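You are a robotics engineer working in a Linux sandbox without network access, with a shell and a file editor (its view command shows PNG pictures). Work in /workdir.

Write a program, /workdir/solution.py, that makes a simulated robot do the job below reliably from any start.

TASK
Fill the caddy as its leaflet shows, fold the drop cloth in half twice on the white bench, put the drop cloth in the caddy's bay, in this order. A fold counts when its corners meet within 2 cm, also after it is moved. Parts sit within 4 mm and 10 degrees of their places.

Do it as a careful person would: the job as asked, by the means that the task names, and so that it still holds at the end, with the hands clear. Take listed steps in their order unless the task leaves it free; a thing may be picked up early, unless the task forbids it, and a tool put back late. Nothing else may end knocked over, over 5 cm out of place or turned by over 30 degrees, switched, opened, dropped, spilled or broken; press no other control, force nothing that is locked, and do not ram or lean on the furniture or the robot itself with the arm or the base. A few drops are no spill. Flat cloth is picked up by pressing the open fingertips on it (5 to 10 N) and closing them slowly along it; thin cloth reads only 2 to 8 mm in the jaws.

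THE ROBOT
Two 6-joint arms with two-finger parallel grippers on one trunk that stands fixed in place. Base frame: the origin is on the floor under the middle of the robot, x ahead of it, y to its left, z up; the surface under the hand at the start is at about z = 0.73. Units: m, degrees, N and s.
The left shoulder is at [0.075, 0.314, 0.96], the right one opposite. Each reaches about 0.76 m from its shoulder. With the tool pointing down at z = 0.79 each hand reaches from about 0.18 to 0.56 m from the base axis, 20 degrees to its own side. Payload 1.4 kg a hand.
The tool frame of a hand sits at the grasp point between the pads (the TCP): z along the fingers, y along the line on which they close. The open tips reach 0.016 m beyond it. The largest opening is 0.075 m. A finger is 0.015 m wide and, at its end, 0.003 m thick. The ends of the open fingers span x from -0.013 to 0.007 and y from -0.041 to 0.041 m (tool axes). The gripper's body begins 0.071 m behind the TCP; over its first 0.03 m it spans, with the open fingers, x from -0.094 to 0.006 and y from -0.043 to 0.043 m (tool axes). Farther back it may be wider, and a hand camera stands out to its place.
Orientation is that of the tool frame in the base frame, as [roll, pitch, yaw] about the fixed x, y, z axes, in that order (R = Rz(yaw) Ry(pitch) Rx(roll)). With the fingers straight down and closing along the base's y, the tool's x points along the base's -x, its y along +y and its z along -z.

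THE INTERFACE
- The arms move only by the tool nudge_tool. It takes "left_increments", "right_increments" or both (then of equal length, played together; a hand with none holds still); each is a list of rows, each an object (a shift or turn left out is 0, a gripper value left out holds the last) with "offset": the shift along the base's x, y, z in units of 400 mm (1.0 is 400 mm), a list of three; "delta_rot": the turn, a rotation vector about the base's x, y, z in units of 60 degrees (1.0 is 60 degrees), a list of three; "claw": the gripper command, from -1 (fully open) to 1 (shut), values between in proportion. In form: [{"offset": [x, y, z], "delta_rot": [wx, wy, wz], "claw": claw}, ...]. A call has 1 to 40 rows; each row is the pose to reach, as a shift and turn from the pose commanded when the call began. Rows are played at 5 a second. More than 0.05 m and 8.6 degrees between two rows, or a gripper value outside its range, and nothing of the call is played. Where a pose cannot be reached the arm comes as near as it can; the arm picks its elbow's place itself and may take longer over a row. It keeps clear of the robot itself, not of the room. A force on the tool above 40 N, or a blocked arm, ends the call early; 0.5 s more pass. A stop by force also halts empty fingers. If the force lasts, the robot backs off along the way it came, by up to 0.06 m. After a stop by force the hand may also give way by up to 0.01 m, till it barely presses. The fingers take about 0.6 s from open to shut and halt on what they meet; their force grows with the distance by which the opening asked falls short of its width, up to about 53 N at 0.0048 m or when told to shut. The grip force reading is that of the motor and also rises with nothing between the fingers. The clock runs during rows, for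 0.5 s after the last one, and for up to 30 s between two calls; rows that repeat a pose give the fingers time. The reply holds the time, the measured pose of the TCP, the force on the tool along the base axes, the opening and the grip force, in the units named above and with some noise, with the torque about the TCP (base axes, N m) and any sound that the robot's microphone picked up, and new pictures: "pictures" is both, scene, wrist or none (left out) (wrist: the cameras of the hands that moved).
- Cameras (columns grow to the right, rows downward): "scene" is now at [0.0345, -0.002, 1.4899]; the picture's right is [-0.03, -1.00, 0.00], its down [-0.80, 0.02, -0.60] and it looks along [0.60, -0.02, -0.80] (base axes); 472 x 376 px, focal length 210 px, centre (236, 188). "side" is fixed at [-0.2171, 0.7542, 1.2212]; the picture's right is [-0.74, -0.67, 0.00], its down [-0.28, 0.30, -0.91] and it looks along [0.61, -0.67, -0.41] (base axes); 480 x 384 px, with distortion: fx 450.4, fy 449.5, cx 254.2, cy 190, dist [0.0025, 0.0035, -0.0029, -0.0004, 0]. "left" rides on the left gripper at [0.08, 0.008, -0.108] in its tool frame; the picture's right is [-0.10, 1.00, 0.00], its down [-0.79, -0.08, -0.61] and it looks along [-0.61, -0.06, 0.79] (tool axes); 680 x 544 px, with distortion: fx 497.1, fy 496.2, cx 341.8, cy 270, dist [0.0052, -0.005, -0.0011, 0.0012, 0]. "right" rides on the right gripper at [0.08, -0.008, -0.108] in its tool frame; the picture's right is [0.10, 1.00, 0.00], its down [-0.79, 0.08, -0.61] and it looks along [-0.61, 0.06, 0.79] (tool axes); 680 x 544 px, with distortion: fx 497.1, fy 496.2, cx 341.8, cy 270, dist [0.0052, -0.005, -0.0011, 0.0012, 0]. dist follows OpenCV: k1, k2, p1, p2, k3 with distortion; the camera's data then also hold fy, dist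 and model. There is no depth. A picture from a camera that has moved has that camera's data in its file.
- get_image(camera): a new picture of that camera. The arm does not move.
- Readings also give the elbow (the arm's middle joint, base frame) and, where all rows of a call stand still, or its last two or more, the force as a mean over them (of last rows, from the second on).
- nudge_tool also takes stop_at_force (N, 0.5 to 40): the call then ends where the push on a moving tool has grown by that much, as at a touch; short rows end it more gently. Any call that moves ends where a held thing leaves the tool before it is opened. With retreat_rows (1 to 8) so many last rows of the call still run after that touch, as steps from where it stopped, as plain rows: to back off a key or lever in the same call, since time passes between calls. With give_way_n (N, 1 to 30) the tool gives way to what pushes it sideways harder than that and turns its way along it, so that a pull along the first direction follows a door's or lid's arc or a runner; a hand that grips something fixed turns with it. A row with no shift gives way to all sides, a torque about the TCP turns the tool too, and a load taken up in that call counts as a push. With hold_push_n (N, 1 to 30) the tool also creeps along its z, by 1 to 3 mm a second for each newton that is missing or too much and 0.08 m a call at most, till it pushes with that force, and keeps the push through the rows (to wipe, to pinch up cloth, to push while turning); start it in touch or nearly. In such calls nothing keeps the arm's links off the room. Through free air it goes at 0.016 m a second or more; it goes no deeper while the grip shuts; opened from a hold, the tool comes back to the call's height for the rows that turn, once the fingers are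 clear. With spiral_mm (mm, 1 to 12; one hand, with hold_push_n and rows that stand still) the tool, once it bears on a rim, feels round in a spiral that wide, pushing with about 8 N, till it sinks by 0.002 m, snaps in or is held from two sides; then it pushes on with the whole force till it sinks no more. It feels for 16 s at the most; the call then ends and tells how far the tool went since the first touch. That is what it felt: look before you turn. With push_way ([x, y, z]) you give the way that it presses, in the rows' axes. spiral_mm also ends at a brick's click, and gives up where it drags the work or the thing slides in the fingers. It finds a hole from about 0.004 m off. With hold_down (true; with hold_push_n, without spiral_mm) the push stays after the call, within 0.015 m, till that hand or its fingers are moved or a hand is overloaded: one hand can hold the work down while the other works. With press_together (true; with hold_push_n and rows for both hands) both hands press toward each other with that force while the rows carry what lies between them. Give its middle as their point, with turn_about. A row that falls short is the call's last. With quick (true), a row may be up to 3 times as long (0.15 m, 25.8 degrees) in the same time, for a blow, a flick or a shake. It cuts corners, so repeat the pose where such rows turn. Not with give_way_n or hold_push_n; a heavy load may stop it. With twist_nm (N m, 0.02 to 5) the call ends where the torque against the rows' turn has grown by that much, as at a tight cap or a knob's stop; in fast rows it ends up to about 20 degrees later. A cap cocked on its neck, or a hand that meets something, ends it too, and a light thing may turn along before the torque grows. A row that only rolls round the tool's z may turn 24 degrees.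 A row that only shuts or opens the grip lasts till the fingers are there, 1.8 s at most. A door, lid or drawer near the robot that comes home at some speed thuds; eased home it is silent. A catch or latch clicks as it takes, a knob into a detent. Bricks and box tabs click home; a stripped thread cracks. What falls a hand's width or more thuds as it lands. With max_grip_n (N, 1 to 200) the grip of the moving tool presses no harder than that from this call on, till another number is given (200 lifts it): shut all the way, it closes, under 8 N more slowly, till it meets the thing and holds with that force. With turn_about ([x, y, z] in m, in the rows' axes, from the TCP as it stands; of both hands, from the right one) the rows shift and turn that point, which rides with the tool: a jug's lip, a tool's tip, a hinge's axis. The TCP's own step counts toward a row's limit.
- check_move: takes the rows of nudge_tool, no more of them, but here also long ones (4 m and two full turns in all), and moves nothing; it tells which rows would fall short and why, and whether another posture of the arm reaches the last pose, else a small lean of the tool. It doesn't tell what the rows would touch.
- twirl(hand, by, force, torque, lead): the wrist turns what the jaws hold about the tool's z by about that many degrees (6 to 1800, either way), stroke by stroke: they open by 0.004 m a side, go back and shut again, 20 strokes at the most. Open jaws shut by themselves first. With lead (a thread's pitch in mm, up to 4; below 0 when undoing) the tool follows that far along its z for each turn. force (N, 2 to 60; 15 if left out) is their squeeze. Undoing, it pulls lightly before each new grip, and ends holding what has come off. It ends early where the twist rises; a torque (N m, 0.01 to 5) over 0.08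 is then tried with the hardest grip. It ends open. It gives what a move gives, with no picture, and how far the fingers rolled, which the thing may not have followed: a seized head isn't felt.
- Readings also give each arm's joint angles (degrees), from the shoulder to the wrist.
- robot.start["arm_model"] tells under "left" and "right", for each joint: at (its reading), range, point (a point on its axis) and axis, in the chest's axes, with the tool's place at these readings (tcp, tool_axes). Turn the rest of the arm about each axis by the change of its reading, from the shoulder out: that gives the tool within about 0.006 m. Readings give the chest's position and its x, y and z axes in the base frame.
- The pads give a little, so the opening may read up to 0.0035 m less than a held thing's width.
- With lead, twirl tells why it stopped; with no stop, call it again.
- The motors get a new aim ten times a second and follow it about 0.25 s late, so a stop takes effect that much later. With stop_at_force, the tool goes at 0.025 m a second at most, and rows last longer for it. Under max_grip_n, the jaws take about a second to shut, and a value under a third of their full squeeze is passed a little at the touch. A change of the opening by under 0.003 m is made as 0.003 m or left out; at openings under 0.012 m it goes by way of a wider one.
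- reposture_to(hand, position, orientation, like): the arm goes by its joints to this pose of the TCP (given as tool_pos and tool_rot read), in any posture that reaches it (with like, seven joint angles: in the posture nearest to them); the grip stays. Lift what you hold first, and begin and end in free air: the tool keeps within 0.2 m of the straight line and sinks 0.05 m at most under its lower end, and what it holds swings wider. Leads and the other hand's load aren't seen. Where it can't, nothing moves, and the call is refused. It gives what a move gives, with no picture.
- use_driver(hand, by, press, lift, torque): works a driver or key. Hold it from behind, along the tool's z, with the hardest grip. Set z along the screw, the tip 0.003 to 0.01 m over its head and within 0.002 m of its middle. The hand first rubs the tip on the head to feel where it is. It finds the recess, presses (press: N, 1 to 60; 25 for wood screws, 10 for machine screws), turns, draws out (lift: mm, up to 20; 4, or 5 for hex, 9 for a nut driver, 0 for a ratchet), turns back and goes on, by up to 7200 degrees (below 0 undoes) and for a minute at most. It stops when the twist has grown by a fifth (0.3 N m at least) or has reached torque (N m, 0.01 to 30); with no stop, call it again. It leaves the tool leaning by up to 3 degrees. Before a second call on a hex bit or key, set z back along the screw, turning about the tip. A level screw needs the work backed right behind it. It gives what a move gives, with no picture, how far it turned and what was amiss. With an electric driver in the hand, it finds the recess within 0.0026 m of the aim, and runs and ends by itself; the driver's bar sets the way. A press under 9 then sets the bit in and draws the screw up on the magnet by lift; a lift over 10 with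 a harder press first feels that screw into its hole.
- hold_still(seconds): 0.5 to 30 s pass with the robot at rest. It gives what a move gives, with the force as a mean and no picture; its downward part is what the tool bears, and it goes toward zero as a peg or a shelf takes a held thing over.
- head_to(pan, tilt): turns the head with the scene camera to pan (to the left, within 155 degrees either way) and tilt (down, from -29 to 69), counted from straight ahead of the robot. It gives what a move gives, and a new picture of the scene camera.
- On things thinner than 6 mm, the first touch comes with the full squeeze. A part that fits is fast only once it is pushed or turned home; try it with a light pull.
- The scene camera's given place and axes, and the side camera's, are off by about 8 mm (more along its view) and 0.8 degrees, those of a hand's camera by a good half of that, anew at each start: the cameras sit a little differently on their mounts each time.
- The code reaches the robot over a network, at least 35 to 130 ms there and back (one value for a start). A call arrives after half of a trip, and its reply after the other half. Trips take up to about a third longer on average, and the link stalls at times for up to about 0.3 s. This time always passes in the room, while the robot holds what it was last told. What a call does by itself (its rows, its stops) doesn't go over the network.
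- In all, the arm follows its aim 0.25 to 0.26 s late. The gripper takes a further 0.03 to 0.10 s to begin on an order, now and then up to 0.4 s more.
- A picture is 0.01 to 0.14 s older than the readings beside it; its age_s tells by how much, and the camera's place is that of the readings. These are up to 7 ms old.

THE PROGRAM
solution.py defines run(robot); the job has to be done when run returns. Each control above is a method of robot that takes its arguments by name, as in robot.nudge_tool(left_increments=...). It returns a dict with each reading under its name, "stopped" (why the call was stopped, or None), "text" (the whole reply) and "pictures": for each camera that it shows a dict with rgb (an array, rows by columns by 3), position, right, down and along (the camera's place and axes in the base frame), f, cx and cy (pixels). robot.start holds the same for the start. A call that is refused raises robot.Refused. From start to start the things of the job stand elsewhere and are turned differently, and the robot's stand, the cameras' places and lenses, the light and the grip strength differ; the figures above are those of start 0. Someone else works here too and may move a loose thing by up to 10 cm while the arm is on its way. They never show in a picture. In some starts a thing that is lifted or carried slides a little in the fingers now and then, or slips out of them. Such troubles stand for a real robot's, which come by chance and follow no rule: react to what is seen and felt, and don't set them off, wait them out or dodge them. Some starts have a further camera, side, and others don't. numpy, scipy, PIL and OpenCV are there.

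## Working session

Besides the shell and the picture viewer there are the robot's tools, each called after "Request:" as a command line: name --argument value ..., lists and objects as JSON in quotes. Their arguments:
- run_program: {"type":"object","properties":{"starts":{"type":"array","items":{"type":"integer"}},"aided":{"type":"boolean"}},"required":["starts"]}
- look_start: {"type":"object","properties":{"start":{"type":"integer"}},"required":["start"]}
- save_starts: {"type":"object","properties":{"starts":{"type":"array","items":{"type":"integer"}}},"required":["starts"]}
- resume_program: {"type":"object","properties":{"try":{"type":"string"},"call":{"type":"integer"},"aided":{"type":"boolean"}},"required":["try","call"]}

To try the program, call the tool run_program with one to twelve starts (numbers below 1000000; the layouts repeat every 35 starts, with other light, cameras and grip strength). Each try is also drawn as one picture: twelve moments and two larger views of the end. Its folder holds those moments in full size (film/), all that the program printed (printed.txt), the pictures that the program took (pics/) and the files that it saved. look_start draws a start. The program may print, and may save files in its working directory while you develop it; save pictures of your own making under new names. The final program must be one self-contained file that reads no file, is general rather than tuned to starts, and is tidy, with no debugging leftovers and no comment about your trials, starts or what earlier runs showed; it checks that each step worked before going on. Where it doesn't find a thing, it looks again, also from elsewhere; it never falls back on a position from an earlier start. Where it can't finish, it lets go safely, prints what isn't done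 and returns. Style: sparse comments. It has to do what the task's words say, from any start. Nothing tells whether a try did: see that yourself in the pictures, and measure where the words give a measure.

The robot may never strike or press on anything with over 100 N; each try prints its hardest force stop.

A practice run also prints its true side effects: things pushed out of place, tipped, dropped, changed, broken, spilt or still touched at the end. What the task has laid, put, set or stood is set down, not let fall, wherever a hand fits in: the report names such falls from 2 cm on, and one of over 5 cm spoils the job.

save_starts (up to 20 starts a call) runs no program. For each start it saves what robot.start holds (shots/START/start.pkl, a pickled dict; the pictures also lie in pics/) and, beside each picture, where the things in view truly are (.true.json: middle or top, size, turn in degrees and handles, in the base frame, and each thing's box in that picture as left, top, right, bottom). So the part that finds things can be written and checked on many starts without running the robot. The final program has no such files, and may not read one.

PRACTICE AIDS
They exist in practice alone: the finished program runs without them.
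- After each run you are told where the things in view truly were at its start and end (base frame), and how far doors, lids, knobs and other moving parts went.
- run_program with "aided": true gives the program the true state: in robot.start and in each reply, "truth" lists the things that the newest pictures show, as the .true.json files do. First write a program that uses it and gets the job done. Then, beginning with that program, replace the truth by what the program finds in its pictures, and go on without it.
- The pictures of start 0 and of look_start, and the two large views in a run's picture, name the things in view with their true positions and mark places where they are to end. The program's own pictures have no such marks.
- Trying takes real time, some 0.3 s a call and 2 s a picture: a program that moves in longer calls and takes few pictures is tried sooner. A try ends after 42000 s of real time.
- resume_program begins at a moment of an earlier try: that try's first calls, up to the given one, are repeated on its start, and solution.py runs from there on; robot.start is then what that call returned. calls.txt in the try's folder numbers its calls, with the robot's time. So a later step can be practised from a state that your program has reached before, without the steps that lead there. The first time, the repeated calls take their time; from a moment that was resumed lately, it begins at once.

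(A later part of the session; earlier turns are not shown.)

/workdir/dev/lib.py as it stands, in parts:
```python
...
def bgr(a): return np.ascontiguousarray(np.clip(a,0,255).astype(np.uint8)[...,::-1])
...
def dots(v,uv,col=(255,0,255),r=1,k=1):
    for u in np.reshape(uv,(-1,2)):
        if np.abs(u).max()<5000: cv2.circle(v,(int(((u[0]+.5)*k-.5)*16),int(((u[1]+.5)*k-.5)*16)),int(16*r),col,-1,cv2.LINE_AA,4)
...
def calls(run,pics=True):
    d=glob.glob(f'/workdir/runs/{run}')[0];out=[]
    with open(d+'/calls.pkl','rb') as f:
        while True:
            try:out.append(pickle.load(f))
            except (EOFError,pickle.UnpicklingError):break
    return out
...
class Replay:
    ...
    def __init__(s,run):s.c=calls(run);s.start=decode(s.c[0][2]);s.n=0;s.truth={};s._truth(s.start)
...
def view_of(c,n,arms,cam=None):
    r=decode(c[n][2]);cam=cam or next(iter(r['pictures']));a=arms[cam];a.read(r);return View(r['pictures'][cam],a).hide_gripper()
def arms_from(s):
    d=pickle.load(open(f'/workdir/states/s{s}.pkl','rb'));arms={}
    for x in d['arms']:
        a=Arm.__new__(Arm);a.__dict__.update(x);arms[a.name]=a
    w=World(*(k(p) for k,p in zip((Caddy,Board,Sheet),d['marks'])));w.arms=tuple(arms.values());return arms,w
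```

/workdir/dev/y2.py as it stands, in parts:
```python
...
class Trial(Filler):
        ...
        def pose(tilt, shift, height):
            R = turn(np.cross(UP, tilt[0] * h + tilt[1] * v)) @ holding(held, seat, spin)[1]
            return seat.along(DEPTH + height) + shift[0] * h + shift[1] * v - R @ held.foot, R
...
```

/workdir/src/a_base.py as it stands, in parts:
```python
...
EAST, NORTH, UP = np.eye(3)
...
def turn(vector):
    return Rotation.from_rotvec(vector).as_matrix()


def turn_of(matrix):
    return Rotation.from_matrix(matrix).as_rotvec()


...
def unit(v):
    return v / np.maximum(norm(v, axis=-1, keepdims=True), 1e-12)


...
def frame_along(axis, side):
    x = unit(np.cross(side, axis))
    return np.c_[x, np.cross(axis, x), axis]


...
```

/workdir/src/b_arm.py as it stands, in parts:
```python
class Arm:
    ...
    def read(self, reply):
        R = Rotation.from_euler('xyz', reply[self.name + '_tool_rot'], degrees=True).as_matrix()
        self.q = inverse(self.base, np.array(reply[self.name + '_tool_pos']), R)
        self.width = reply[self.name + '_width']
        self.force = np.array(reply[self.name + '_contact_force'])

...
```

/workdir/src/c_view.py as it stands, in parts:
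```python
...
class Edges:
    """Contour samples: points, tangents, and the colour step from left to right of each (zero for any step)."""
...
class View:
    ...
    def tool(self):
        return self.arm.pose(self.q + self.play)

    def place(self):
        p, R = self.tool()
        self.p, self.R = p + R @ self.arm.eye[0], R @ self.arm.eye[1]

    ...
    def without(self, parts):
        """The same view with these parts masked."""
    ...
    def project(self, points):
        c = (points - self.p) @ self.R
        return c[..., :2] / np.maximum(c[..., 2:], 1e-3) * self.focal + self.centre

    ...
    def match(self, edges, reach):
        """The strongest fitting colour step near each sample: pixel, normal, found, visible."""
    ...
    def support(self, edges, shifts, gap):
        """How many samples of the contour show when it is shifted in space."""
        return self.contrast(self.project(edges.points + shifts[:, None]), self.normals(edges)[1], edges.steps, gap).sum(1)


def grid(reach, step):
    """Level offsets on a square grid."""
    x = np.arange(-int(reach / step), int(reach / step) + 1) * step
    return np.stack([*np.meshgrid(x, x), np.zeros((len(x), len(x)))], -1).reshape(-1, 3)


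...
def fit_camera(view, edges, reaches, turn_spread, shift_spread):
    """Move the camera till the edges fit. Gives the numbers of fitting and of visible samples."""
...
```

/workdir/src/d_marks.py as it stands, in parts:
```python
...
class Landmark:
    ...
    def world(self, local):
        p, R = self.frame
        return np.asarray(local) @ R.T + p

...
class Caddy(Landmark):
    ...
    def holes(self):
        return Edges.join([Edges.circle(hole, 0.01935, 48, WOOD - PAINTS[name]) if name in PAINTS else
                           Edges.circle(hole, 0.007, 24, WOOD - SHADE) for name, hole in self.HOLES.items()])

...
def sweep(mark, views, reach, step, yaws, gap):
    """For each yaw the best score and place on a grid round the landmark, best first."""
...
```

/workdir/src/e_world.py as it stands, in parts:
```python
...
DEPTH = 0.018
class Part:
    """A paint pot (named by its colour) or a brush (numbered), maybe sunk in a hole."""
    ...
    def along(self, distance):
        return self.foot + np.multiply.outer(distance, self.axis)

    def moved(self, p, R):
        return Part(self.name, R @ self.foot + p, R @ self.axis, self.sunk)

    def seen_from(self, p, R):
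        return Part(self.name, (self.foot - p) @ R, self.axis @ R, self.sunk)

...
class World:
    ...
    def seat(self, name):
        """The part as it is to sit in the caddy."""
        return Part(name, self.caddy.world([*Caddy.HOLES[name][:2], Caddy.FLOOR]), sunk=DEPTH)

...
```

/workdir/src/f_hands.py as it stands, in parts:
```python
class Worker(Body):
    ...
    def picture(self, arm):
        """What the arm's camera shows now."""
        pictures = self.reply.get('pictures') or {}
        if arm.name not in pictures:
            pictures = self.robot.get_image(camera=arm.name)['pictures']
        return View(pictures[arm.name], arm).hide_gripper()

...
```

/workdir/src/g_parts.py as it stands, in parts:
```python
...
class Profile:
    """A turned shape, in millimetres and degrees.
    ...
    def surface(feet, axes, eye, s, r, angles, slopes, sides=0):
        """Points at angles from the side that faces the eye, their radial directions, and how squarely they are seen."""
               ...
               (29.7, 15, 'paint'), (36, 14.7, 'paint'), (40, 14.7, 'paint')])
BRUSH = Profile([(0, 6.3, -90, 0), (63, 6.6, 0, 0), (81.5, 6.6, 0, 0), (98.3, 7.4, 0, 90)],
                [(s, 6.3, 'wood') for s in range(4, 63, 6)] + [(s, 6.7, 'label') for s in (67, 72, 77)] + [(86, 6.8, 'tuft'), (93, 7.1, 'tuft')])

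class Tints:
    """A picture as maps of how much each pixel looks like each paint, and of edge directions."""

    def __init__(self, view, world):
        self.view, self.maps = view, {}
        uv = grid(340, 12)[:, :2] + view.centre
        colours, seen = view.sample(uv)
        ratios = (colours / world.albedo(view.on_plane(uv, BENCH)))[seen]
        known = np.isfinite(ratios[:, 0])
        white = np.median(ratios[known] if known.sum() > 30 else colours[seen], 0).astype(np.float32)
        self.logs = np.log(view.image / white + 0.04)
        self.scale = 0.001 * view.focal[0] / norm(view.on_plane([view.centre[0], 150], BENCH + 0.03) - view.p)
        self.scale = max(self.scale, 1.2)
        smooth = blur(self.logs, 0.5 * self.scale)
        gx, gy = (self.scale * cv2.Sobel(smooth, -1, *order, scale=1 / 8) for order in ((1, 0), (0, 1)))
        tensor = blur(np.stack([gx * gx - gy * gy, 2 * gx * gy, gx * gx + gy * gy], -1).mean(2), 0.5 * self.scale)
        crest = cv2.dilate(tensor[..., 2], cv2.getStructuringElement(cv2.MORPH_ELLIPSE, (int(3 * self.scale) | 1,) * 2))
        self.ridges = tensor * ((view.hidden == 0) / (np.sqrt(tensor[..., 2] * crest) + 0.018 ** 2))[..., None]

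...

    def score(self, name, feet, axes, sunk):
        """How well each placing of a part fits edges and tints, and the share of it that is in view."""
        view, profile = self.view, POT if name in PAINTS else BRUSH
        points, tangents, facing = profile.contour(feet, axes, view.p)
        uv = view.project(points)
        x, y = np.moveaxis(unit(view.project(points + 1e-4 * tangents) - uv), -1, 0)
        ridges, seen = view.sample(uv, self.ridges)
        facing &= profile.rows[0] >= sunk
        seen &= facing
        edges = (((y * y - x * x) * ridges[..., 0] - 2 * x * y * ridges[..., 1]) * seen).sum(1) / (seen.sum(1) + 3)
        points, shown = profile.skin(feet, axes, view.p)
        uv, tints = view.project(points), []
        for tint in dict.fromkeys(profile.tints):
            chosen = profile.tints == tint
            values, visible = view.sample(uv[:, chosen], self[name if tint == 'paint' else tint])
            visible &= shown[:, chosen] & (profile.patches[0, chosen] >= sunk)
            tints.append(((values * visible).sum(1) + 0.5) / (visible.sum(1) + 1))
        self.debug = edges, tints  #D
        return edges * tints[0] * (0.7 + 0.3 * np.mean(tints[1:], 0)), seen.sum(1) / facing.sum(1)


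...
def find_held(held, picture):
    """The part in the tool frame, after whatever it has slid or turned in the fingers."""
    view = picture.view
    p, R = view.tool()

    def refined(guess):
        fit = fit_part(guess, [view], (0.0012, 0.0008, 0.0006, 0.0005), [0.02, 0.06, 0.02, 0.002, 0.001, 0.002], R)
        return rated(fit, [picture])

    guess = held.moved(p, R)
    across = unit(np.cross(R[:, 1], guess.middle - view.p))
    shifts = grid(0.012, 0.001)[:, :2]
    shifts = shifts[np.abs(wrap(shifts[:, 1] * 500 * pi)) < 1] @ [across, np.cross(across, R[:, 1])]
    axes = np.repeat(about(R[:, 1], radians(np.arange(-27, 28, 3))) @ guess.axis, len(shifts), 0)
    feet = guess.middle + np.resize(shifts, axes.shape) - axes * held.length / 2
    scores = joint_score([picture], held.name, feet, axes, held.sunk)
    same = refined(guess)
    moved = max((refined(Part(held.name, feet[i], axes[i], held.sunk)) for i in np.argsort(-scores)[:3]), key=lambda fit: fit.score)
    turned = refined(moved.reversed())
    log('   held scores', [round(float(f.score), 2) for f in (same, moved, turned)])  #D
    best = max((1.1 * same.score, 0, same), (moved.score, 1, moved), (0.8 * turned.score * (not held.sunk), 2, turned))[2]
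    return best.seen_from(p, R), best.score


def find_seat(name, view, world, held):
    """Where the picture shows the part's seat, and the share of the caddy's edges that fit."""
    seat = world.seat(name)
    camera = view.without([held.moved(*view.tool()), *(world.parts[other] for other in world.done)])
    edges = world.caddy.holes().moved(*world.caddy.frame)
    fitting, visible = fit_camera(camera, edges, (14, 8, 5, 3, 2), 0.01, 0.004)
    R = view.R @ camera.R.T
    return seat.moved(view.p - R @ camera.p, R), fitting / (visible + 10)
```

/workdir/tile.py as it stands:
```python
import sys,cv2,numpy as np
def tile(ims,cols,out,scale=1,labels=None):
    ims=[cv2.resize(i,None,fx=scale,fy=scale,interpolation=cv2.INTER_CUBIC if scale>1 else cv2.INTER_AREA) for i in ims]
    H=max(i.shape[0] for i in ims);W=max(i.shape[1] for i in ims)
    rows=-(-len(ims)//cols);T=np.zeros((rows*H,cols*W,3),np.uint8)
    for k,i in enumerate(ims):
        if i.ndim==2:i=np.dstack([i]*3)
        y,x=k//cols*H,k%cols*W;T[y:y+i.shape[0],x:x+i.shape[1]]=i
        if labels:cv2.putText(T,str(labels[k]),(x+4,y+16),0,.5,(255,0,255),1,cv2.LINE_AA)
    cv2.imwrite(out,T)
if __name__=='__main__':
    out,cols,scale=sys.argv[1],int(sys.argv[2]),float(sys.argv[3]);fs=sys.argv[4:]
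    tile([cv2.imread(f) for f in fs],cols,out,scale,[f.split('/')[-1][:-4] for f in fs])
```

```bash
cd /workdir && cat > /tmp/bb.py <<'E'
exec(open('/workdir/dev/lib.py').read())
def H(x,z,pitch): return np.array([x,0,z])/1000,np.array([sin(radians(pitch)),0,-cos(radians(pitch))])
# run, call, held (x,z,pitch) or world middle ; prior on axis
items=[(0,8,H(27,64,-23.5),'h'),(2,6,H(29,65,-24),'h'),(2,7,H(29,65,-24),'h'),(2,19,H(29,64,-24.5),'h'),(9,8,H(27,64,-23.8),'h'),(9,18,H(23,47,-25.5),'h'),(4,12,H(30,47,-35.5),'h'),(13,5,H(34,62,-30),'h'),
 (2,12,(.3342,-.1399,.7811),'w'),(2,14,(.3288,-.1384,.7771),'w'),(9,13,(.3316,-.1737,.7813),'w'),(9,15,(.3257,-.1724,.7779),'w')]
V=[];P=[];AX=[]
for s,n,h,kind in items:
    arms,W=arms_from(s);c=calls(f'015_start{s}');v=view_of(c,n,arms);V.append(v)
    p=Part(0,*h).moved(*v.tool()) if kind=='h' else Part(0,np.array(h)-.049*UP)
    if kind=='h':
        g=max(k for k in range(n) if 'max_grip_n' in c[k][1]);a=v.arm;a.read(c[g][2]);ax=v.tool()[1]@(a.pose()[1].T@UP)
    else:ax=UP
    AX.append(ax);P.append(p)
th=np.array([5.5,1,6.4,6.4,63,6.6,81.5,6.4,7.4]);names='r0 c0 Ra Rb s1 Rf s2 rt0 rt1'.split()
def model(th,part,eye):
    r0,c0,Ra,Rb,s1,Rf,s2,rt0,rt1=th/1000
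    rings=[(0,r0,-90,-45,0),(c0,Ra,-45,0,0),(s1,Rf,0,0,1),(s2,Rf,0,0,1),(.098,rt1,0,90,0)]
    A=radians(np.arange(5,360,12));rows=[(s,r,a,n1,n2,m,0) for s,r,n1,n2,m in rings for a in A]
    rows+=[(.003+t*.055,Ra+t*(Rb-Ra),0,0,0,2,sd) for t in np.linspace(0,1,16) for sd in (1,-1)]+[(s,Rf,0,0,0,2,sd) for s in np.linspace(.066,.079,5) for sd in (1,-1)]+[(.084+t*.012,rt0+t*(rt1-rt0),0,0,0,2,sd) for t in np.linspace(0,1,5) for sd in (1,-1)]
    s,r,a,n1,n2,m,sd=np.transpose(rows)
    pts,nor,_=(x[0] for x in Profile.surface(part.foot[None],part.axis[None],eye,s,r,a,[n1],sd))
    d=unit(eye-pts);f=lambda n:cos(radians(n))*(nor*d).sum(1)+sin(radians(n))*(d@part.axis)
    face=np.select([m==0,m==1],[f(n1)*f(n2)<0,(f(n1)>.15)&(f(n2)>.15)],True)
    tan=np.where(sd[:,None]!=0,part.axis,np.cross(part.axis,nor))
    return pts,tan,face
def posed(part,x):
    R=turn(x[:3]);return part.moved(part.middle-R@part.middle+x[3:],R)
N=len(th)
for reach in (10,7,5,4,3,2,1.5,1.5,1.5):
    M=[]
    for v,p in zip(V,P):
        pts,tan,face=model(th,p,v.p);px,nor,found,seen=v.match(Edges(pts,tan,0),reach);M.append((px,nor,found&face))
    def res(x):
        out=[];pr=[]
        for i,(v,p,(px,nor,k)) in enumerate(zip(V,P,M)):
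            pp=posed(p,x[N+6*i:N+6+6*i]/1000);pts=model(th+x[:N],pp,v.p)[0]
            out.append(((v.project(pts)-px)*nor).sum(1)[k]);pr.append((pp.axis-AX[i])*57*.6)
        out=np.concatenate(out);sc=reach/4;out=np.sign(out)*sc*np.sqrt(np.log1p((out/sc)**2))
        return np.r_[out,np.concatenate(pr),x[:N]*(3 if reach>4 else .3),x[N:]*.01]
    x=least_squares(res,np.zeros(N+6*len(V)),max_nfev=6).x
    th=th+x[:N];P=[posed(p,x[N+6*i:N+6+6*i]/1000) for i,p in enumerate(P)]
    print(reach,dict(zip(names,th.round(2).tolist())),np.median(np.abs(res(x*0)[:-120])).round(2))
ims=[]
for it,v,p,ax in zip(items,V,P,AX):
    h=p.seen_from(*v.tool());print(it[:2],(h.foot*1000).round(1) if it[3]=='h' else p.foot,np.degrees(np.arctan2(h.axis[0],-h.axis[2])).round(1),'axis err',(57*(p.axis-ax)).round(1))
    uv=v.project(p.along(np.array([0,.098]))).mean(0);k=2;Mx=np.array([[1/k,0,uv[0]-45],[0,1/k,uv[1]-175]])
    im=cv2.warpAffine(bgr(255*(v.image/255)**.6),Mx,(90*k,350*k),flags=cv2.WARP_INVERSE_MAP|cv2.INTER_CUBIC);pts,_,fa=model(th,p,v.p);dots(im,(v.project(pts[fa])-uv+[45,175])*k,(255,255,0),1);ims.append(im)
cv2.imwrite('/tmp/s.png',np.hstack([ims[i] for i in (0,2,3,5,6,8,9,11)]))
E
OMP_NUM_THREADS=1 python /tmp/bb.py
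```

```text
10 {'r0': 5.25, 'c0': 1.23, 'Ra': 6.38, 'Rb': 6.45, 's1': 62.23, 'Rf': 6.85, 's2': 80.54, 'rt0': 6.43, 'rt1': 7.26} 0.32
7 {'r0': 5.2, 'c0': 1.21, 'Ra': 6.44, 'Rb': 6.43, 's1': 62.19, 'Rf': 6.85, 's2': 80.44, 'rt0': 6.46, 'rt1': 7.26} 0.23
5 {'r0': 5.19, 'c0': 1.23, 'Ra': 6.43, 'Rb': 6.44, 's1': 62.16, 'Rf': 6.84, 's2': 80.39, 'rt0': 6.47, 'rt1': 7.26} 0.22
4 {'r0': 5.01, 'c0': 1.38, 'Ra': 6.43, 'Rb': 6.43, 's1': 62.19, 'Rf': 6.82, 's2': 80.39, 'rt0': 6.46, 'rt1': 7.25} 0.21
3 {'r0': 4.99, 'c0': 1.42, 'Ra': 6.44, 'Rb': 6.43, 's1': 62.2, 'Rf': 6.81, 's2': 80.39, 'rt0': 6.46, 'rt1': 7.25} 0.21
2 {'r0': 4.96, 'c0': 1.45, 'Ra': 6.44, 'Rb': 6.43, 's1': 62.18, 'Rf': 6.81, 's2': 80.38, 'rt0': 6.47, 'rt1': 7.26} 0.19
1.5 {'r0': 4.91, 'c0': 1.49, 'Ra': 6.44, 'Rb': 6.44, 's1': 62.16, 'Rf': 6.81, 's2': 80.36, 'rt0': 6.46, 'rt1': 7.26} 0.18
1.5 {'r0': 5.04, 'c0': 1.39, 'Ra': 6.45, 'Rb': 6.44, 's1': 62.13, 'Rf': 6.82, 's2': 80.35, 'rt0': 6.47, 'rt1': 7.28} 0.18
1.5 {'r0': 5.08, 'c0': 1.36, 'Ra': 6.45, 'Rb': 6.45, 's1': 62.12, 'Rf': 6.82, 's2': 80.35, 'rt0': 6.47, 'rt1': 7.27} 0.18
(0, 8) [24.9 -0.8 63.1] -23.4 axis err [-0.2  0.4  0. ]
(2, 6) [28.6 -0.7 65.3] -24.7 axis err [ 0.3  0.3 -0. ]
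(2, 7) [28.5 -0.5 65.2] -24.4 axis err [ 0. -0. -0.]
(2, 19) [28.1 -0.7 63.6] -24.6 axis err [-0.4 -0.6 -0. ]
(9, 8) [25.8 -0.3 64.9] -23.6 axis err [-0.4  0.7  0. ]
(9, 18) [20.8  0.3 48.4] -25.3 axis err [-1.  -0.2 -0. ]
(4, 12) [30.2  0.2 47.4] -36.0 axis err [ 0.3  0.3 -0. ]
(13, 5) [33.7  0.4 62. ] -30.3 axis err [ 0.1  0.  -0. ]
(2, 12) [ 0.3327 -0.1382  0.734 ] -23.0 axis err [ 1.1 -0.6 -0. ]
(2, 14) [ 0.3307 -0.1363  0.7269] -23.5 axis err [ 0.2 -1.  -0. ]
(9, 13) [ 0.3324 -0.1757  0.7328] -20.6 axis err [-0.5  1.3 -0. ]
(9, 15) [ 0.328  -0.1714  0.728 ] -23.8 axis err [-0.5 -0.1 -0. ]
```

View /tmp/s.png

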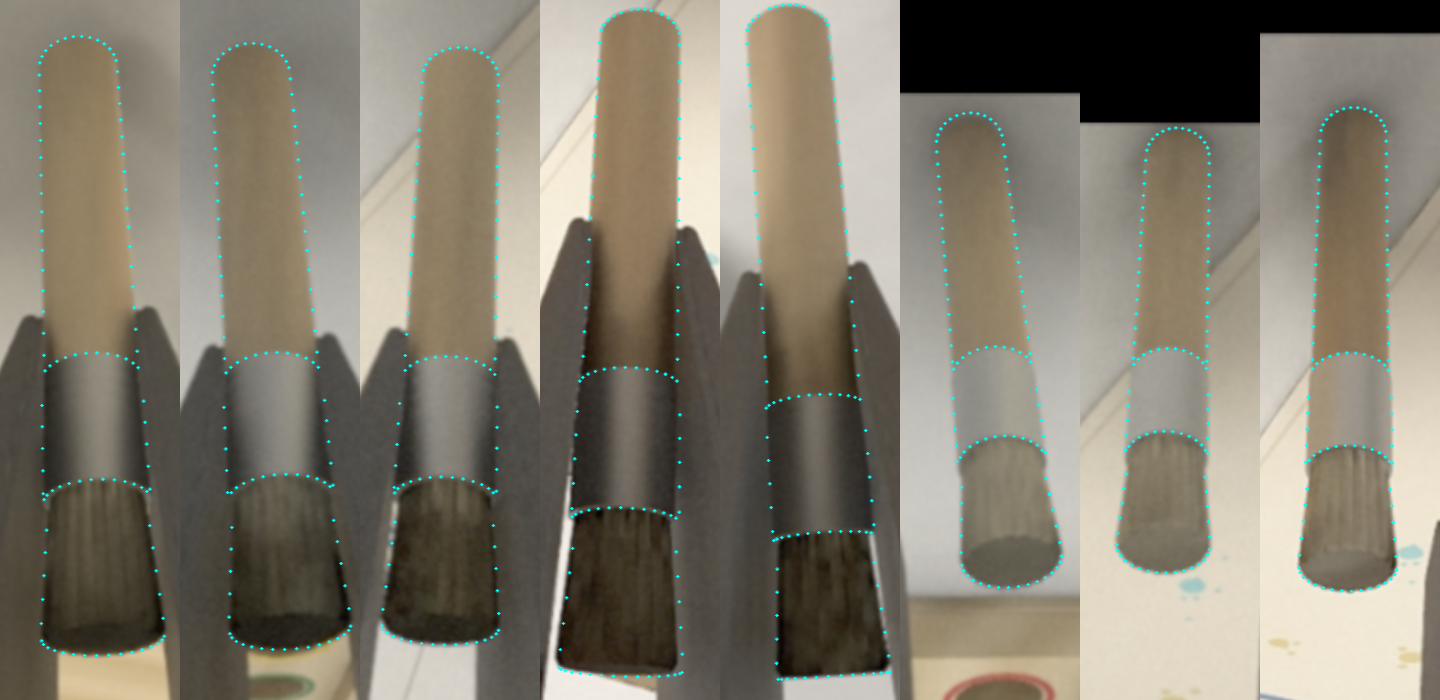

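```bash
cd /workdir && python - <<'E'
import re
p='src/g_parts.py';s=open(p).read()
a=s.index('BRUSH = Profile');b=s.index('class Tints')
s=s[:a]+'''BRUSH = Profile([(0, 5, -90, -45), (1.45, 6.45, -45, 0), (62.1, 6.8, 0, 0), (80.35, 6.8, 0, 0), (98, 7.3, 0, 90)],
                [(s, 6.45, 'wood') for s in range(4, 62, 6)] + [(s, 6.8, 'label') for s in (66, 71, 76)] + [(86, 6.6, 'tuft'), (93, 7.05, 'tuft')])


'''+s[b:]
s=s.replace("def score(self, name, feet, axes, sunk):","def score(self, name, feet, axes, sunk):")
s=s.replace('''    def __init__(self, view, world):
        self.view, self.maps = view, {}''','''    def __init__(self, view, world):
        self.view, self.maps, self.lenience = view, {}, 0''')
s=s.replace("return edges * tints[0] * (0.7","return edges * np.maximum(tints[0], self.lenience) * (0.7")
s=s.replace('''    view = picture.view
    p, R = view.tool()

    def refined''','''    view, picture.lenience = picture.view, 0.6 if held.is_pot else 1
    p, R = view.tool()

    def refined''')
open(p,'w').write(s)
E
cat > /tmp/th.py <<'E'
exec(open('/workdir/dev/lib.py').read())
np.set_printoptions(precision=1,suppress=True,floatmode='fixed',sign=' ')
L=log
def log(*a):
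    global last;last=a[1]
def H(x,z,pitch): return np.array([x,0,z])/1000,np.array([sin(radians(pitch)),0,-cos(radians(pitch))])
for s,name,n0,h in ((2,1,19,H(29,64,-24.5)),(13,0,5,H(34,62,-30)),(4,1,12,H(30,47,-35.5)),(9,2,18,H(23,47,-25.5))):
    arms,W=arms_from(s);c=calls(f'015_start{s}');held=Part(name,*h);print('==',s)
    for n in range(n0,min(len(c),n0+14)):
        if not c[n][2].get('pictures'):continue
        v=view_of(c,n,arms);held.sunk=.004;t=time.time();held,sc=find_held(held,Tints(v,W));seat,share=find_seat(name,v,W,held)
        R=v.tool()[1];hd=unit(np.cross(R[:,1],UP));off=held.moved(*v.tool()).foot-seat.along(DEPTH)
        L(n,held.foot*1000,'%.1f'%np.degrees(np.arctan2(held.axis[0],-held.axis[2])),last,'share %.2f'%share,'off',1000*np.array([off@hd,off@np.cross(UP,hd),off[2]]),'%.1fs'%(time.time()-t))
E
OMP_NUM_THREADS=1 python /tmp/th.py
```

```text
== 2
19 [28.1 -0.7 63.6] -24.7 [0.36, 0.37, 0.07] share 0.00 off [  68.6  338.9   22.6] 0.3s
20 [28.9 -0.7 63.2] -25.4 [0.4, 0.4, 0.1] share 0.87 off [-1.2  0.4 20.5] 0.2s
21 [28.4 -0.5 63.5] -24.8 [0.37, 0.37, 0.07] share 0.83 off [ 3.9  2.4  5.0] 0.2s
22 [29.9 -0.8 62.7] -26.3 [0.32, 0.33, 0.09] share 0.82 off [ 1.2  3.4 -0.4] 0.2s
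23 [30.2 -0.6 62.6] -26.4 [0.32, 0.32, 0.14] share 0.82 off [-7.5  2.8  5.3] 0.2s
24 [30.2 -1.1 62.5] -26.3 [0.28, 0.28, 0.08] share 0.79 off [ -1.8  -0.2 -11.0] 0.2s
25 [30.5 -0.8 62.3] -26.6 [0.31, 0.32, 0.11] share 0.82 off [-2.6  1.0  4.3] 0.2s
26 [30.4 -0.9 62.3] -26.4 [0.29, 0.29, 0.08] share 0.78 off [-2.1 -1.1 -5.2] 0.2s
27 [30.6 -0.6 62.4] -26.7 [0.38, 0.38, 0.11] share 0.85 off [ 2.3 -1.2  4.5] 0.2s
28 [30.6 -0.7 62.3] -26.6 [0.33, 0.33, 0.16] share 0.80 off [-0.1 -0.5 -1.4] 0.2s
29 [30.6 -0.4 62.3] -26.6 [0.33, 0.33, 0.16] share 0.81 off [-8.7 -0.7  4.6] 0.2s
30 [30.3 -0.5 62.5] -26.5 [0.26, 0.26, 0.06] share 0.78 off [ -2.7  -0.3 -10.0] 0.2s
31 [29.6 -0.2 62.9] -26.0 [0.37, 0.37, 0.11] share 0.83 off [-3.6 -3.3  4.8] 0.2s
32 [30.5 -0.3 62.5] -26.9 [0.31, 0.31, 0.11] share 0.83 off [-1.9 -4.0 -0.4] 0.2s
== 13
5 [ 34.0   0.5  61.7] -30.5 [0.34, 0.34, 0.1] share 0.00 off [ 213.2  597.4   50.0] 0.2s
6 [ 33.8   0.4  61.9] -30.3 [0.36, 0.36, 0.13] share 0.84 off [ 3.7 -0.1 20.7] 0.2s
7 [35.6 -0.1 60.6] -32.2 [0.32, 0.32, 0.14] share 0.89 off [-5.0 -1.9  1.2] 0.2s
8 [ 36.7   0.1  59.7] -33.0 [0.34, 0.35, 0.14] share 0.24 off [-0.6 -7.1  7.2] 0.2s
9 [ 37.6   0.3  58.8] -33.6 [0.34, 0.35, 0.14] share 0.88 off [-2.1  0.3 -3.9] 0.2s
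10 [ 37.6   0.3  58.8] -33.6 [0.35, 0.36, 0.15] share 0.87 off [-2.1  0.1 -2.1] 0.2s
11 [ 37.0   0.1  59.5] -33.4 [0.31, 0.33, 0.1] share 0.88 off [-0.9  1.9  3.7] 0.2s
12 [ 37.0   0.2  59.4] -33.3 [0.36, 0.37, 0.16] share 0.86 off [ 2.7  4.3  0.8] 0.3s
13 [36.6 -0.1 59.7] -33.0 [0.32, 0.32, 0.12] share 0.91 off [-4.7  3.7  4.3] 0.2s
14 [ 37.3   0.2  59.2] -33.5 [0.37, 0.37, 0.14] share 0.91 off [-1.9  3.9  0.2] 0.3s
15 [ 37.2   0.2  59.3] -33.4 [0.37, 0.37, 0.14] share 0.26 off [ 5.8 -2.4 12.5] 0.3s
16 [ 37.4   0.3  59.0] -33.6 [0.38, 0.38, 0.13] share 0.24 off [-6.6 -6.7  6.1] 0.3s
17 [ 37.3   0.2  59.2] -33.7 [0.35, 0.36, 0.12] share 0.87 off [-1.6 -2.7  0.6] 0.2s
18 [ 37.9   0.1  58.7] -34.3 [0.36, 0.36, 0.13] share 0.87 off [ 4.9 -0.6  0.1] 0.3s
== 4
12 [ 30.2   0.1  47.4] -36.1 [0.35, 0.36, 0.09] share 0.00 off [ 173.4  561.2   54.0] 0.3s
13 [ 33.1   0.4  45.6] -39.1 [0.27, 0.32, 0.09] share 0.01 off [-3.3 -6.8 23.6] 0.2s
14 [ 31.2   0.1  46.7] -37.1 [0.31, 0.31, 0.14] share 0.03 off [  2.4   4.6  10.3] 0.2s
15 [ 43.2   0.3  34.1] -52.8 [0.03, 0.27, 0.12] share 0.03 off [-3.5 -2.8  6.5] 0.2s
16 [ 42.7   0.3  34.1] -51.9 [0.17, 0.19, 0.05] share 0.03 off [-3.0  0.9  4.6] 0.3s
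17 [-30.1  -0.2 -39.3] 154.0 [-0.03, -0.01, 0.01] share 0.02 off [-19.2   2.5  76.2] 0.3s
18 [-36.8  -0.3 -38.7] 134.1 [0.03, 0.1, -0.0] share 0.23 off [   1.6    0.0  106.7] 0.2s
19 [-50.5  -0.1 -24.8] 125.4 [-0.01, 0.1, 0.01] share 0.25 off [22.8 -0.4 96.7] 0.2s
20 [-53.6  -0.5 -19.1] 132.6 [-0.0, 0.12, 0.04] share 0.03 off [   7.2    1.1  101.4] 0.2s
21 [-53.0  -0.8 -19.0] 142.5 [0.0, 0.07, 0.01] share 0.22 off [ 31.6  -0.3 102.2] 0.2s
22 [-56.1   0.1  -8.2] 124.8 [0.06, 0.16, 0.01] share 0.04 off [ 13.9  -3.1 102.9] 0.2s
23 [-67.3   1.2  -2.1] 126.1 [0.02, 0.1, 0.04] share 0.22 off [ 50.3  -1.5 100.1] 0.2s
24 [-74.0   0.9  14.7] 111.3 [0.08, 0.16, 0.02] share 0.23 off [65.9 -1.9 94.5] 0.2s
25 [-64.8   1.9  -2.1] 119.5 [0.06, 0.14, 0.02] share 0.21 off [48.2 -0.9 94.3] 0.2s
== 9
18 [ 23.9   0.0  48.5] -30.4 [0.23, 0.27, 0.05] share 0.87 off [  74.7  199.9   22.7] 0.2s
19 [ 23.1   0.1  49.1] -29.6 [0.26, 0.26, 0.05] share 0.87 off [  2.6   2.2  21.6] 0.2s
20 [23.0 -0.2 46.6] -27.1 [0.19, 0.21, 0.1] share 0.89 off [-3.5 -4.0  0.4] 0.2s
21 [ 26.1   0.1  44.4] -32.0 [0.12, 0.24, 0.08] share 0.91 off [ 0.3 -4.4  1.3] 0.2s
22 [30.5 -0.4 42.5] -37.6 [0.15, 0.19, 0.07] share 0.84 off [-10.0   6.0   0.9] 0.2s
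23 [35.3 -0.1 37.8] -45.0 [0.19, 0.22, 0.08] share 0.91 off [-2.2  4.6 -0.5] 0.2s
24 [ 31.4   0.3  40.8] -40.2 [0.22, 0.25, 0.09] share 0.91 off [-2.0 -1.4  4.2] 0.2s
25 [ 33.4   0.4  39.0] -43.4 [0.21, 0.23, 0.1] share 0.88 off [ 2.8  0.6 -4.3] 0.2s
26 [ 34.2   0.2  38.4] -44.3 [0.23, 0.23, 0.05] share 0.90 off [-8.9 -1.7  8.7] 0.2s
27 [ 43.6   0.1  26.5] -58.4 [0.14, 0.26, 0.03] share 0.83 off [-9.6 -1.9  0.6] 0.2s
```

```bash
cd /workdir && python - <<'E'
p='src/g_parts.py';s=open(p).read()
a=s.index('def find_seat')
s=s[:a]+'''def find_seat(name, view, world, held):
    """Where the picture shows the part's seat, or None. Corrects the caddy's place."""
    caddy = world.caddy
    masked = view.without([held.moved(*view.tool()), *(world.parts[other] for other in world.done)])
    for reach, step, yaws in ((0.008, 0.002, [0]), (0.036, 0.003, radians(np.arange(-9, 10, 3)))):
        guess = sweep(caddy, [masked], reach, step, yaws, 5)[0][1]
        camera = copy(masked)
        fitting, visible = fit_camera(camera, guess.holes().moved(*guess.frame), (12, 8, 5, 3, 2), 0.01, 0.004)
        if fitting > 0.5 * visible + 10:
            R = view.R @ camera.R.T
            p = view.p - R @ camera.p
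            seat = Part(name, guess.world([*Caddy.HOLES[name][:2], Caddy.FLOOR]), sunk=DEPTH).moved(p, R)
            caddy.place = guess.place + [0, 0, turn_of(R)[2]]
            caddy.place[:2] += (seat.foot - world.seat(name).foot)[:2]
            world.parts.update({other: world.seat(other) for other in world.done})
            return seat
    return None
'''
open(p,'w').write(s)
E
cat > /tmp/th.py <<'E'
exec(open('/workdir/dev/lib.py').read())
np.set_printoptions(precision=1,suppress=True,floatmode='fixed',sign=' ')
L=log
def log(*a):
    global last;last=a[1]
def H(x,z,pitch): return np.array([x,0,z])/1000,np.array([sin(radians(pitch)),0,-cos(radians(pitch))])
for s,name,n0,h in ((2,1,19,H(29,64,-24.5)),(13,0,5,H(34,62,-30)),(4,1,12,H(30,47,-35.5))):
    arms,W=arms_from(s);c=calls(f'015_start{s}');held=Part(name,*h);print('==',s)
    for n in range(n0,min(len(c),n0+(22 if s==2 else 8))):
        if not c[n][2].get('pictures'):continue
        v=view_of(c,n,arms);t=time.time();free=n<n0+2 or (n-n0)%2==0
        if free:held,sc=find_held(held,Tints(v,W))
        if n==n0:continue
        seat=find_seat(name,v,W,held)
        if seat is None:L(n,'no seat');continue
        R=v.tool()[1];hd=unit(np.cross(R[:,1],UP));off=held.moved(*v.tool()).foot-seat.along(DEPTH)
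        L(n,'free' if free else '    ',held.foot*1000,'%.1f'%np.degrees(np.arctan2(held.axis[0],-held.axis[2])),'off',1000*np.array([off@hd,off@np.cross(UP,hd),off[2]]),'%.1fs'%(time.time()-t),W.caddy.place*1000)
E
OMP_NUM_THREADS=1 python /tmp/th.py
```

```text
== 2
20 free [28.2 -0.6 63.5] -24.7 off [-0.5  0.5 20.6] 0.3s [ 532.4 -352.6 5021.9]
21 free [28.3 -0.6 63.5] -24.7 off [ 4.0  2.4  5.0] 0.3s [ 531.6 -349.7 5027.8]
22      [28.3 -0.6 63.5] -24.7 off [ 3.0  3.7 -0.5] 0.0s [ 532.0 -350.1 5028.5]
23 free [28.3 -0.5 63.4] -24.7 off [-5.5  3.0  4.7] 0.3s [ 533.6 -351.4 5027.4]
24      [28.3 -0.5 63.4] -24.7 off [  0.2   0.5 -11.1] 0.0s [ 532.9 -352.4 5020.8]
25 free [28.4 -0.4 63.3] -24.8 off [-0.4  1.4  4.1] 0.3s [ 532.0 -352.3 5022.8]
26      [28.4 -0.4 63.3] -24.8 off [ 0.1 -0.6 -5.4] 0.0s [ 531.7 -352.4 5021.1]
27 free [28.4 -0.2 63.4] -24.8 off [ 4.7 -0.8  4.9] 0.3s [ 530.8 -351.8 5022.0]
28      [28.4 -0.2 63.4] -24.8 off [ 2.3  0.1 -1.6] 0.0s [ 531.6 -350.4 5027.0]
29 free [28.4 -0.1 63.3] -24.9 off [-6.5 -0.4  3.9] 0.3s [ 533.6 -350.6 5023.3]
30      [28.4 -0.1 63.3] -24.9 off [ -0.7   0.1 -10.0] 0.0s [ 532.7 -352.4 5017.1]
31 free [ 28.2   0.1  63.5] -24.8 off [-2.2 -3.1  5.0] 0.3s [ 531.1 -351.8 5020.6]
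32      [ 28.2   0.1  63.5] -24.8 off [ 0.6 -3.6 -0.4] 0.0s [ 531.6 -350.3 5022.6]
33 free [ 28.6   0.0  63.3] -25.1 off [ 4.5  0.9  4.0] 0.3s [ 531.3 -348.5 5025.0]
34      [ 28.6   0.0  63.3] -25.1 off [ 4.5  3.1 -0.5] 0.0s [ 531.9 -349.8 5023.6]
35 free [28.8 -0.0 63.2] -25.3 off [-0.9  0.7  5.4] 0.3s [ 533.3 -350.6 5024.3]
36      [28.8 -0.0 63.2] -25.3 off [  0.2   0.2 -11.4] 0.0s [ 532.5 -352.0 5018.9]
37 free [28.6 -0.1 63.3] -25.1 off [-0.9  0.3  6.9] 0.3s [ 532.2 -350.1 5021.7]
38      [28.6 -0.1 63.3] -25.1 off [ -0.6   0.1 -11.2] 0.0s [ 532.0 -351.4 5015.3]
39 free [26.7 -0.2 64.0] -23.3 off [ 2.8 -0.6  4.0] 0.3s [ 530.2 -351.4 5018.7]
40      [26.7 -0.2 64.0] -23.3 off [ 1.6 -1.8 -0.5] 0.0s [ 531.4 -350.1 5021.3]
== 13
6 free [ 33.9   0.4  61.8] -30.4 off [ 2.9 -0.3 21.2] 0.3s [ 460.9 -274.1 3290.4]
7 free [ 37.9   0.3  58.8] -33.8 off [-8.0 -1.4  1.0] 0.3s [ 459.0 -276.2 3291.5]
8      [ 37.9   0.3  58.8] -33.8 off [ 2.7 -1.0  0.5] 0.0s [ 459.3 -276.3 3291.5]
9 free [ 34.8   0.1  60.7] -31.4 off [ 0.8  0.1 -3.9] 0.3s [ 462.3 -274.6 3295.1]
10      [ 34.8   0.1  60.7] -31.4 off [ 0.7 -0.1 -1.9] 0.0s [ 462.4 -274.9 3297.4]
11 free [36.1 -0.1 60.1] -32.7 off [-0.2  1.6  4.0] 0.3s [ 462.4 -274.5 3295.9]
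12      [36.1 -0.1 60.1] -32.7 off [ 3.6  4.0  0.9] 0.0s [ 461.8 -273.2 3295.0]
== 4
13 no seat
14 no seat
15 no seat
16 no seat
17 no seat
18 no seat
19 no seat
```

```bash
cd /workdir && cat > /tmp/v.py <<'E'
exec(open('/workdir/dev/lib.py').read())
ims=[]
for s,n in ((4,13),(4,14),(7,8)):
    arms,W=arms_from(s);c=calls(f'015_start{s}');v=view_of(c,n,arms);im=bgr(v.image)
    dots(im,v.project(W.caddy.holes().moved(*W.caddy.frame).points));ims.append(cv2.resize(im,None,fx=.7,fy=.7,interpolation=cv2.INTER_AREA))
cv2.imwrite('/tmp/s.png',np.hstack(ims))
E
OMP_NUM_THREADS=1 python /tmp/v.py
```

```text
(no output)
```

View /tmp/s.png

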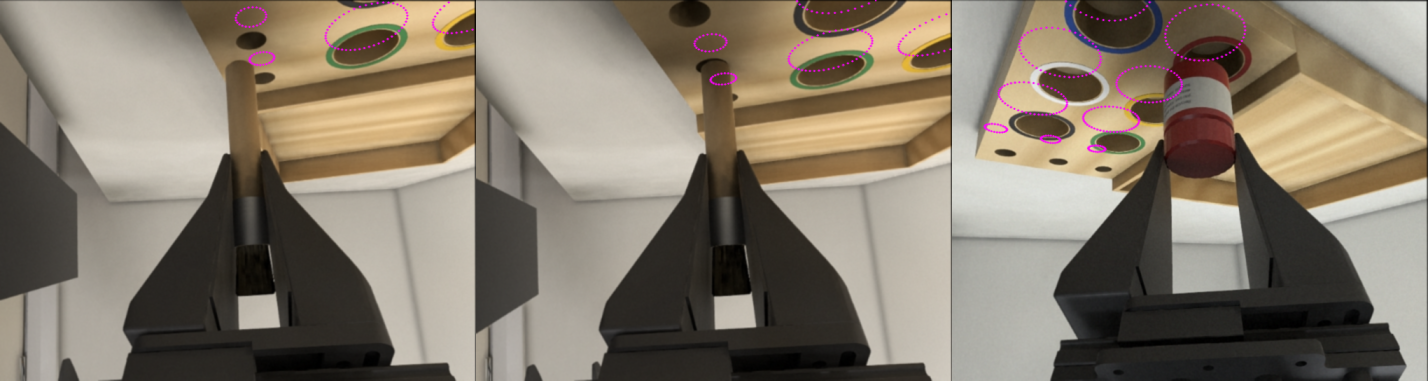

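```bash
cd /workdir && python - <<'E'
p='src/g_parts.py';s=open(p).read()
a=s.index('def find_seat')
s=s[:a]+'''def find_seat(name, view, world, held):
    """Where the picture shows the part's seat, or None. Corrects the caddy's place."""
    caddy = world.caddy
    masked = view.without([held.moved(*view.tool()), *(world.parts[other] for other in world.done)])
    across = frame_along(unit(world.seat(name).foot - view.p), view.R[:, 0])
    for reach in (0.006, 0.024, 0):
        guess = caddy if reach else sweep(caddy, [masked], 0.12, 0.004, radians(np.arange(-30, 31, 3)), 8)[0][1]
        edges, shifts = guess.holes().moved(*guess.frame), grid(reach or 0.01, 0.002) @ across.T
        camera = copy(masked)
        camera.p = view.p - shifts[masked.support(edges, shifts, 5).argmax()]
        for reaches in ((12, 8, 5), (5, 3, 2)):
            fitting, visible = fit_camera(camera, edges, reaches, 0.008, 0.005)
        if fitting > 0.5 * visible + 10:
            R = view.R @ camera.R.T
            caddy.place = guess.place + [0, 0, turn_of(R)[2]]
            seat = Part(name, guess.world([*Caddy.HOLES[name][:2], Caddy.FLOOR]), sunk=DEPTH).moved(view.p - R @ camera.p, R)
            caddy.place[:2] += (seat.foot - world.seat(name).foot)[:2]
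            world.parts.update({other: world.seat(other) for other in world.done})
            return seat
    return None
'''
s=s.replace("            caddy.place = guess.place + [0, 0, turn_of(R)[2]]\n            seat = Part(name, guess.world([*Caddy.HOLES[name][:2], Caddy.FLOOR]), sunk=DEPTH).moved(view.p - R @ camera.p, R)\n","            seat = Part(name, guess.world([*Caddy.HOLES[name][:2], Caddy.FLOOR]), sunk=DEPTH).moved(view.p - R @ camera.p, R)\n            caddy.place = guess.place + [0, 0, turn_of(R)[2]]\n")
open(p,'w').write(s)
E
sed -i 's/for s,name,n0,h in .*/for s,name,n0,h in ((13,0,5,H(34,62,-30)),(4,1,12,H(30,47,-35.5))):/; s/W.caddy.place\*1000)/W.caddy.place*1000,seat.foot[2]*1000,np.degrees(seat.axis[:2]))/' /tmp/th.py; OMP_NUM_THREADS=1 python /tmp/th.py
```

```text
== 13
6 free [ 33.9   0.4  61.8] -30.4 off [  4.4   0.1  19.9] 0.3s [ 459.4 -273.4 3286.1] 742.5021200742198 [ 0.3  0.4]
7 free [ 37.9   0.3  58.8] -33.8 off [-7.6 -1.3  0.7] 0.3s [ 458.6 -276.0 3290.2] 741.1780410925392 [-0.0  0.8]
8      [ 37.9   0.3  58.8] -33.8 off [ 2.9 -1.0  0.3] 0.0s [ 459.0 -276.2 3290.7] 740.0462979759926 [-0.2  0.3]
9 free [ 34.8   0.1  60.7] -31.4 off [ 1.0  0.2 -4.1] 0.3s [ 462.1 -274.5 3294.7] 740.7640834894452 [-0.3  0.4]
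10      [ 34.8   0.1  60.7] -31.4 off [ 0.8 -0.0 -2.1] 0.0s [ 462.2 -274.9 3296.9] 740.1886622759375 [-0.1  0.4]
11 free [36.1 -0.1 60.1] -32.7 off [ 0.0  1.7  3.9] 0.3s [ 462.1 -274.4 3295.3] 740.4551388383173 [-0.2  0.7]
12      [36.1 -0.1 60.1] -32.7 off [ 3.7  4.0  0.9] 0.0s [ 461.7 -273.2 3294.7] 739.4128582285977 [-0.2  0.2]
== 4
13 free [ 30.4   0.1  47.3] -36.3 off [-2.4 -6.2 13.4] 0.2s [ 405.1 -358.1 3611.1] 746.5159793606415 [ 0.5  0.9]
14 free [ 30.6   0.1  47.1] -36.5 off [ 1.7  1.3 -0.5] 0.2s [ 406.5 -357.4 3617.5] 745.5407392798295 [ 0.2  0.8]
15      [ 30.6   0.1  47.1] -36.5 off [13.3  0.9 -5.2] 0.0s [ 404.8 -356.4 3620.0] 746.6616995611016 [ 0.3  0.6]
16 free [32.0 -0.6 44.3] -43.1 off [ 9.2 -0.2 -8.8] 0.3s [ 405.3 -357.5 3613.5] 747.0938703028204 [ 0.5  0.7]
17      [32.0 -0.6 44.3] -43.1 off [-19.8   0.5 -39.3] 0.0s [ 403.6 -352.9 3599.2] 748.8419599459454 [ 0.2  1.2]
18 free [32.4 -1.0 38.4] -48.4 off [-1.0 -0.1 -2.3] 0.2s [ 400.6 -350.7 3588.8] 746.1547467919033 [ 0.1  0.7]
19      [32.4 -1.0 38.4] -48.4 off [ 2.2 -0.4 -9.6] 0.0s [ 398.9 -352.0 3585.7] 745.9459348575392 [ 0.3  0.7]
```

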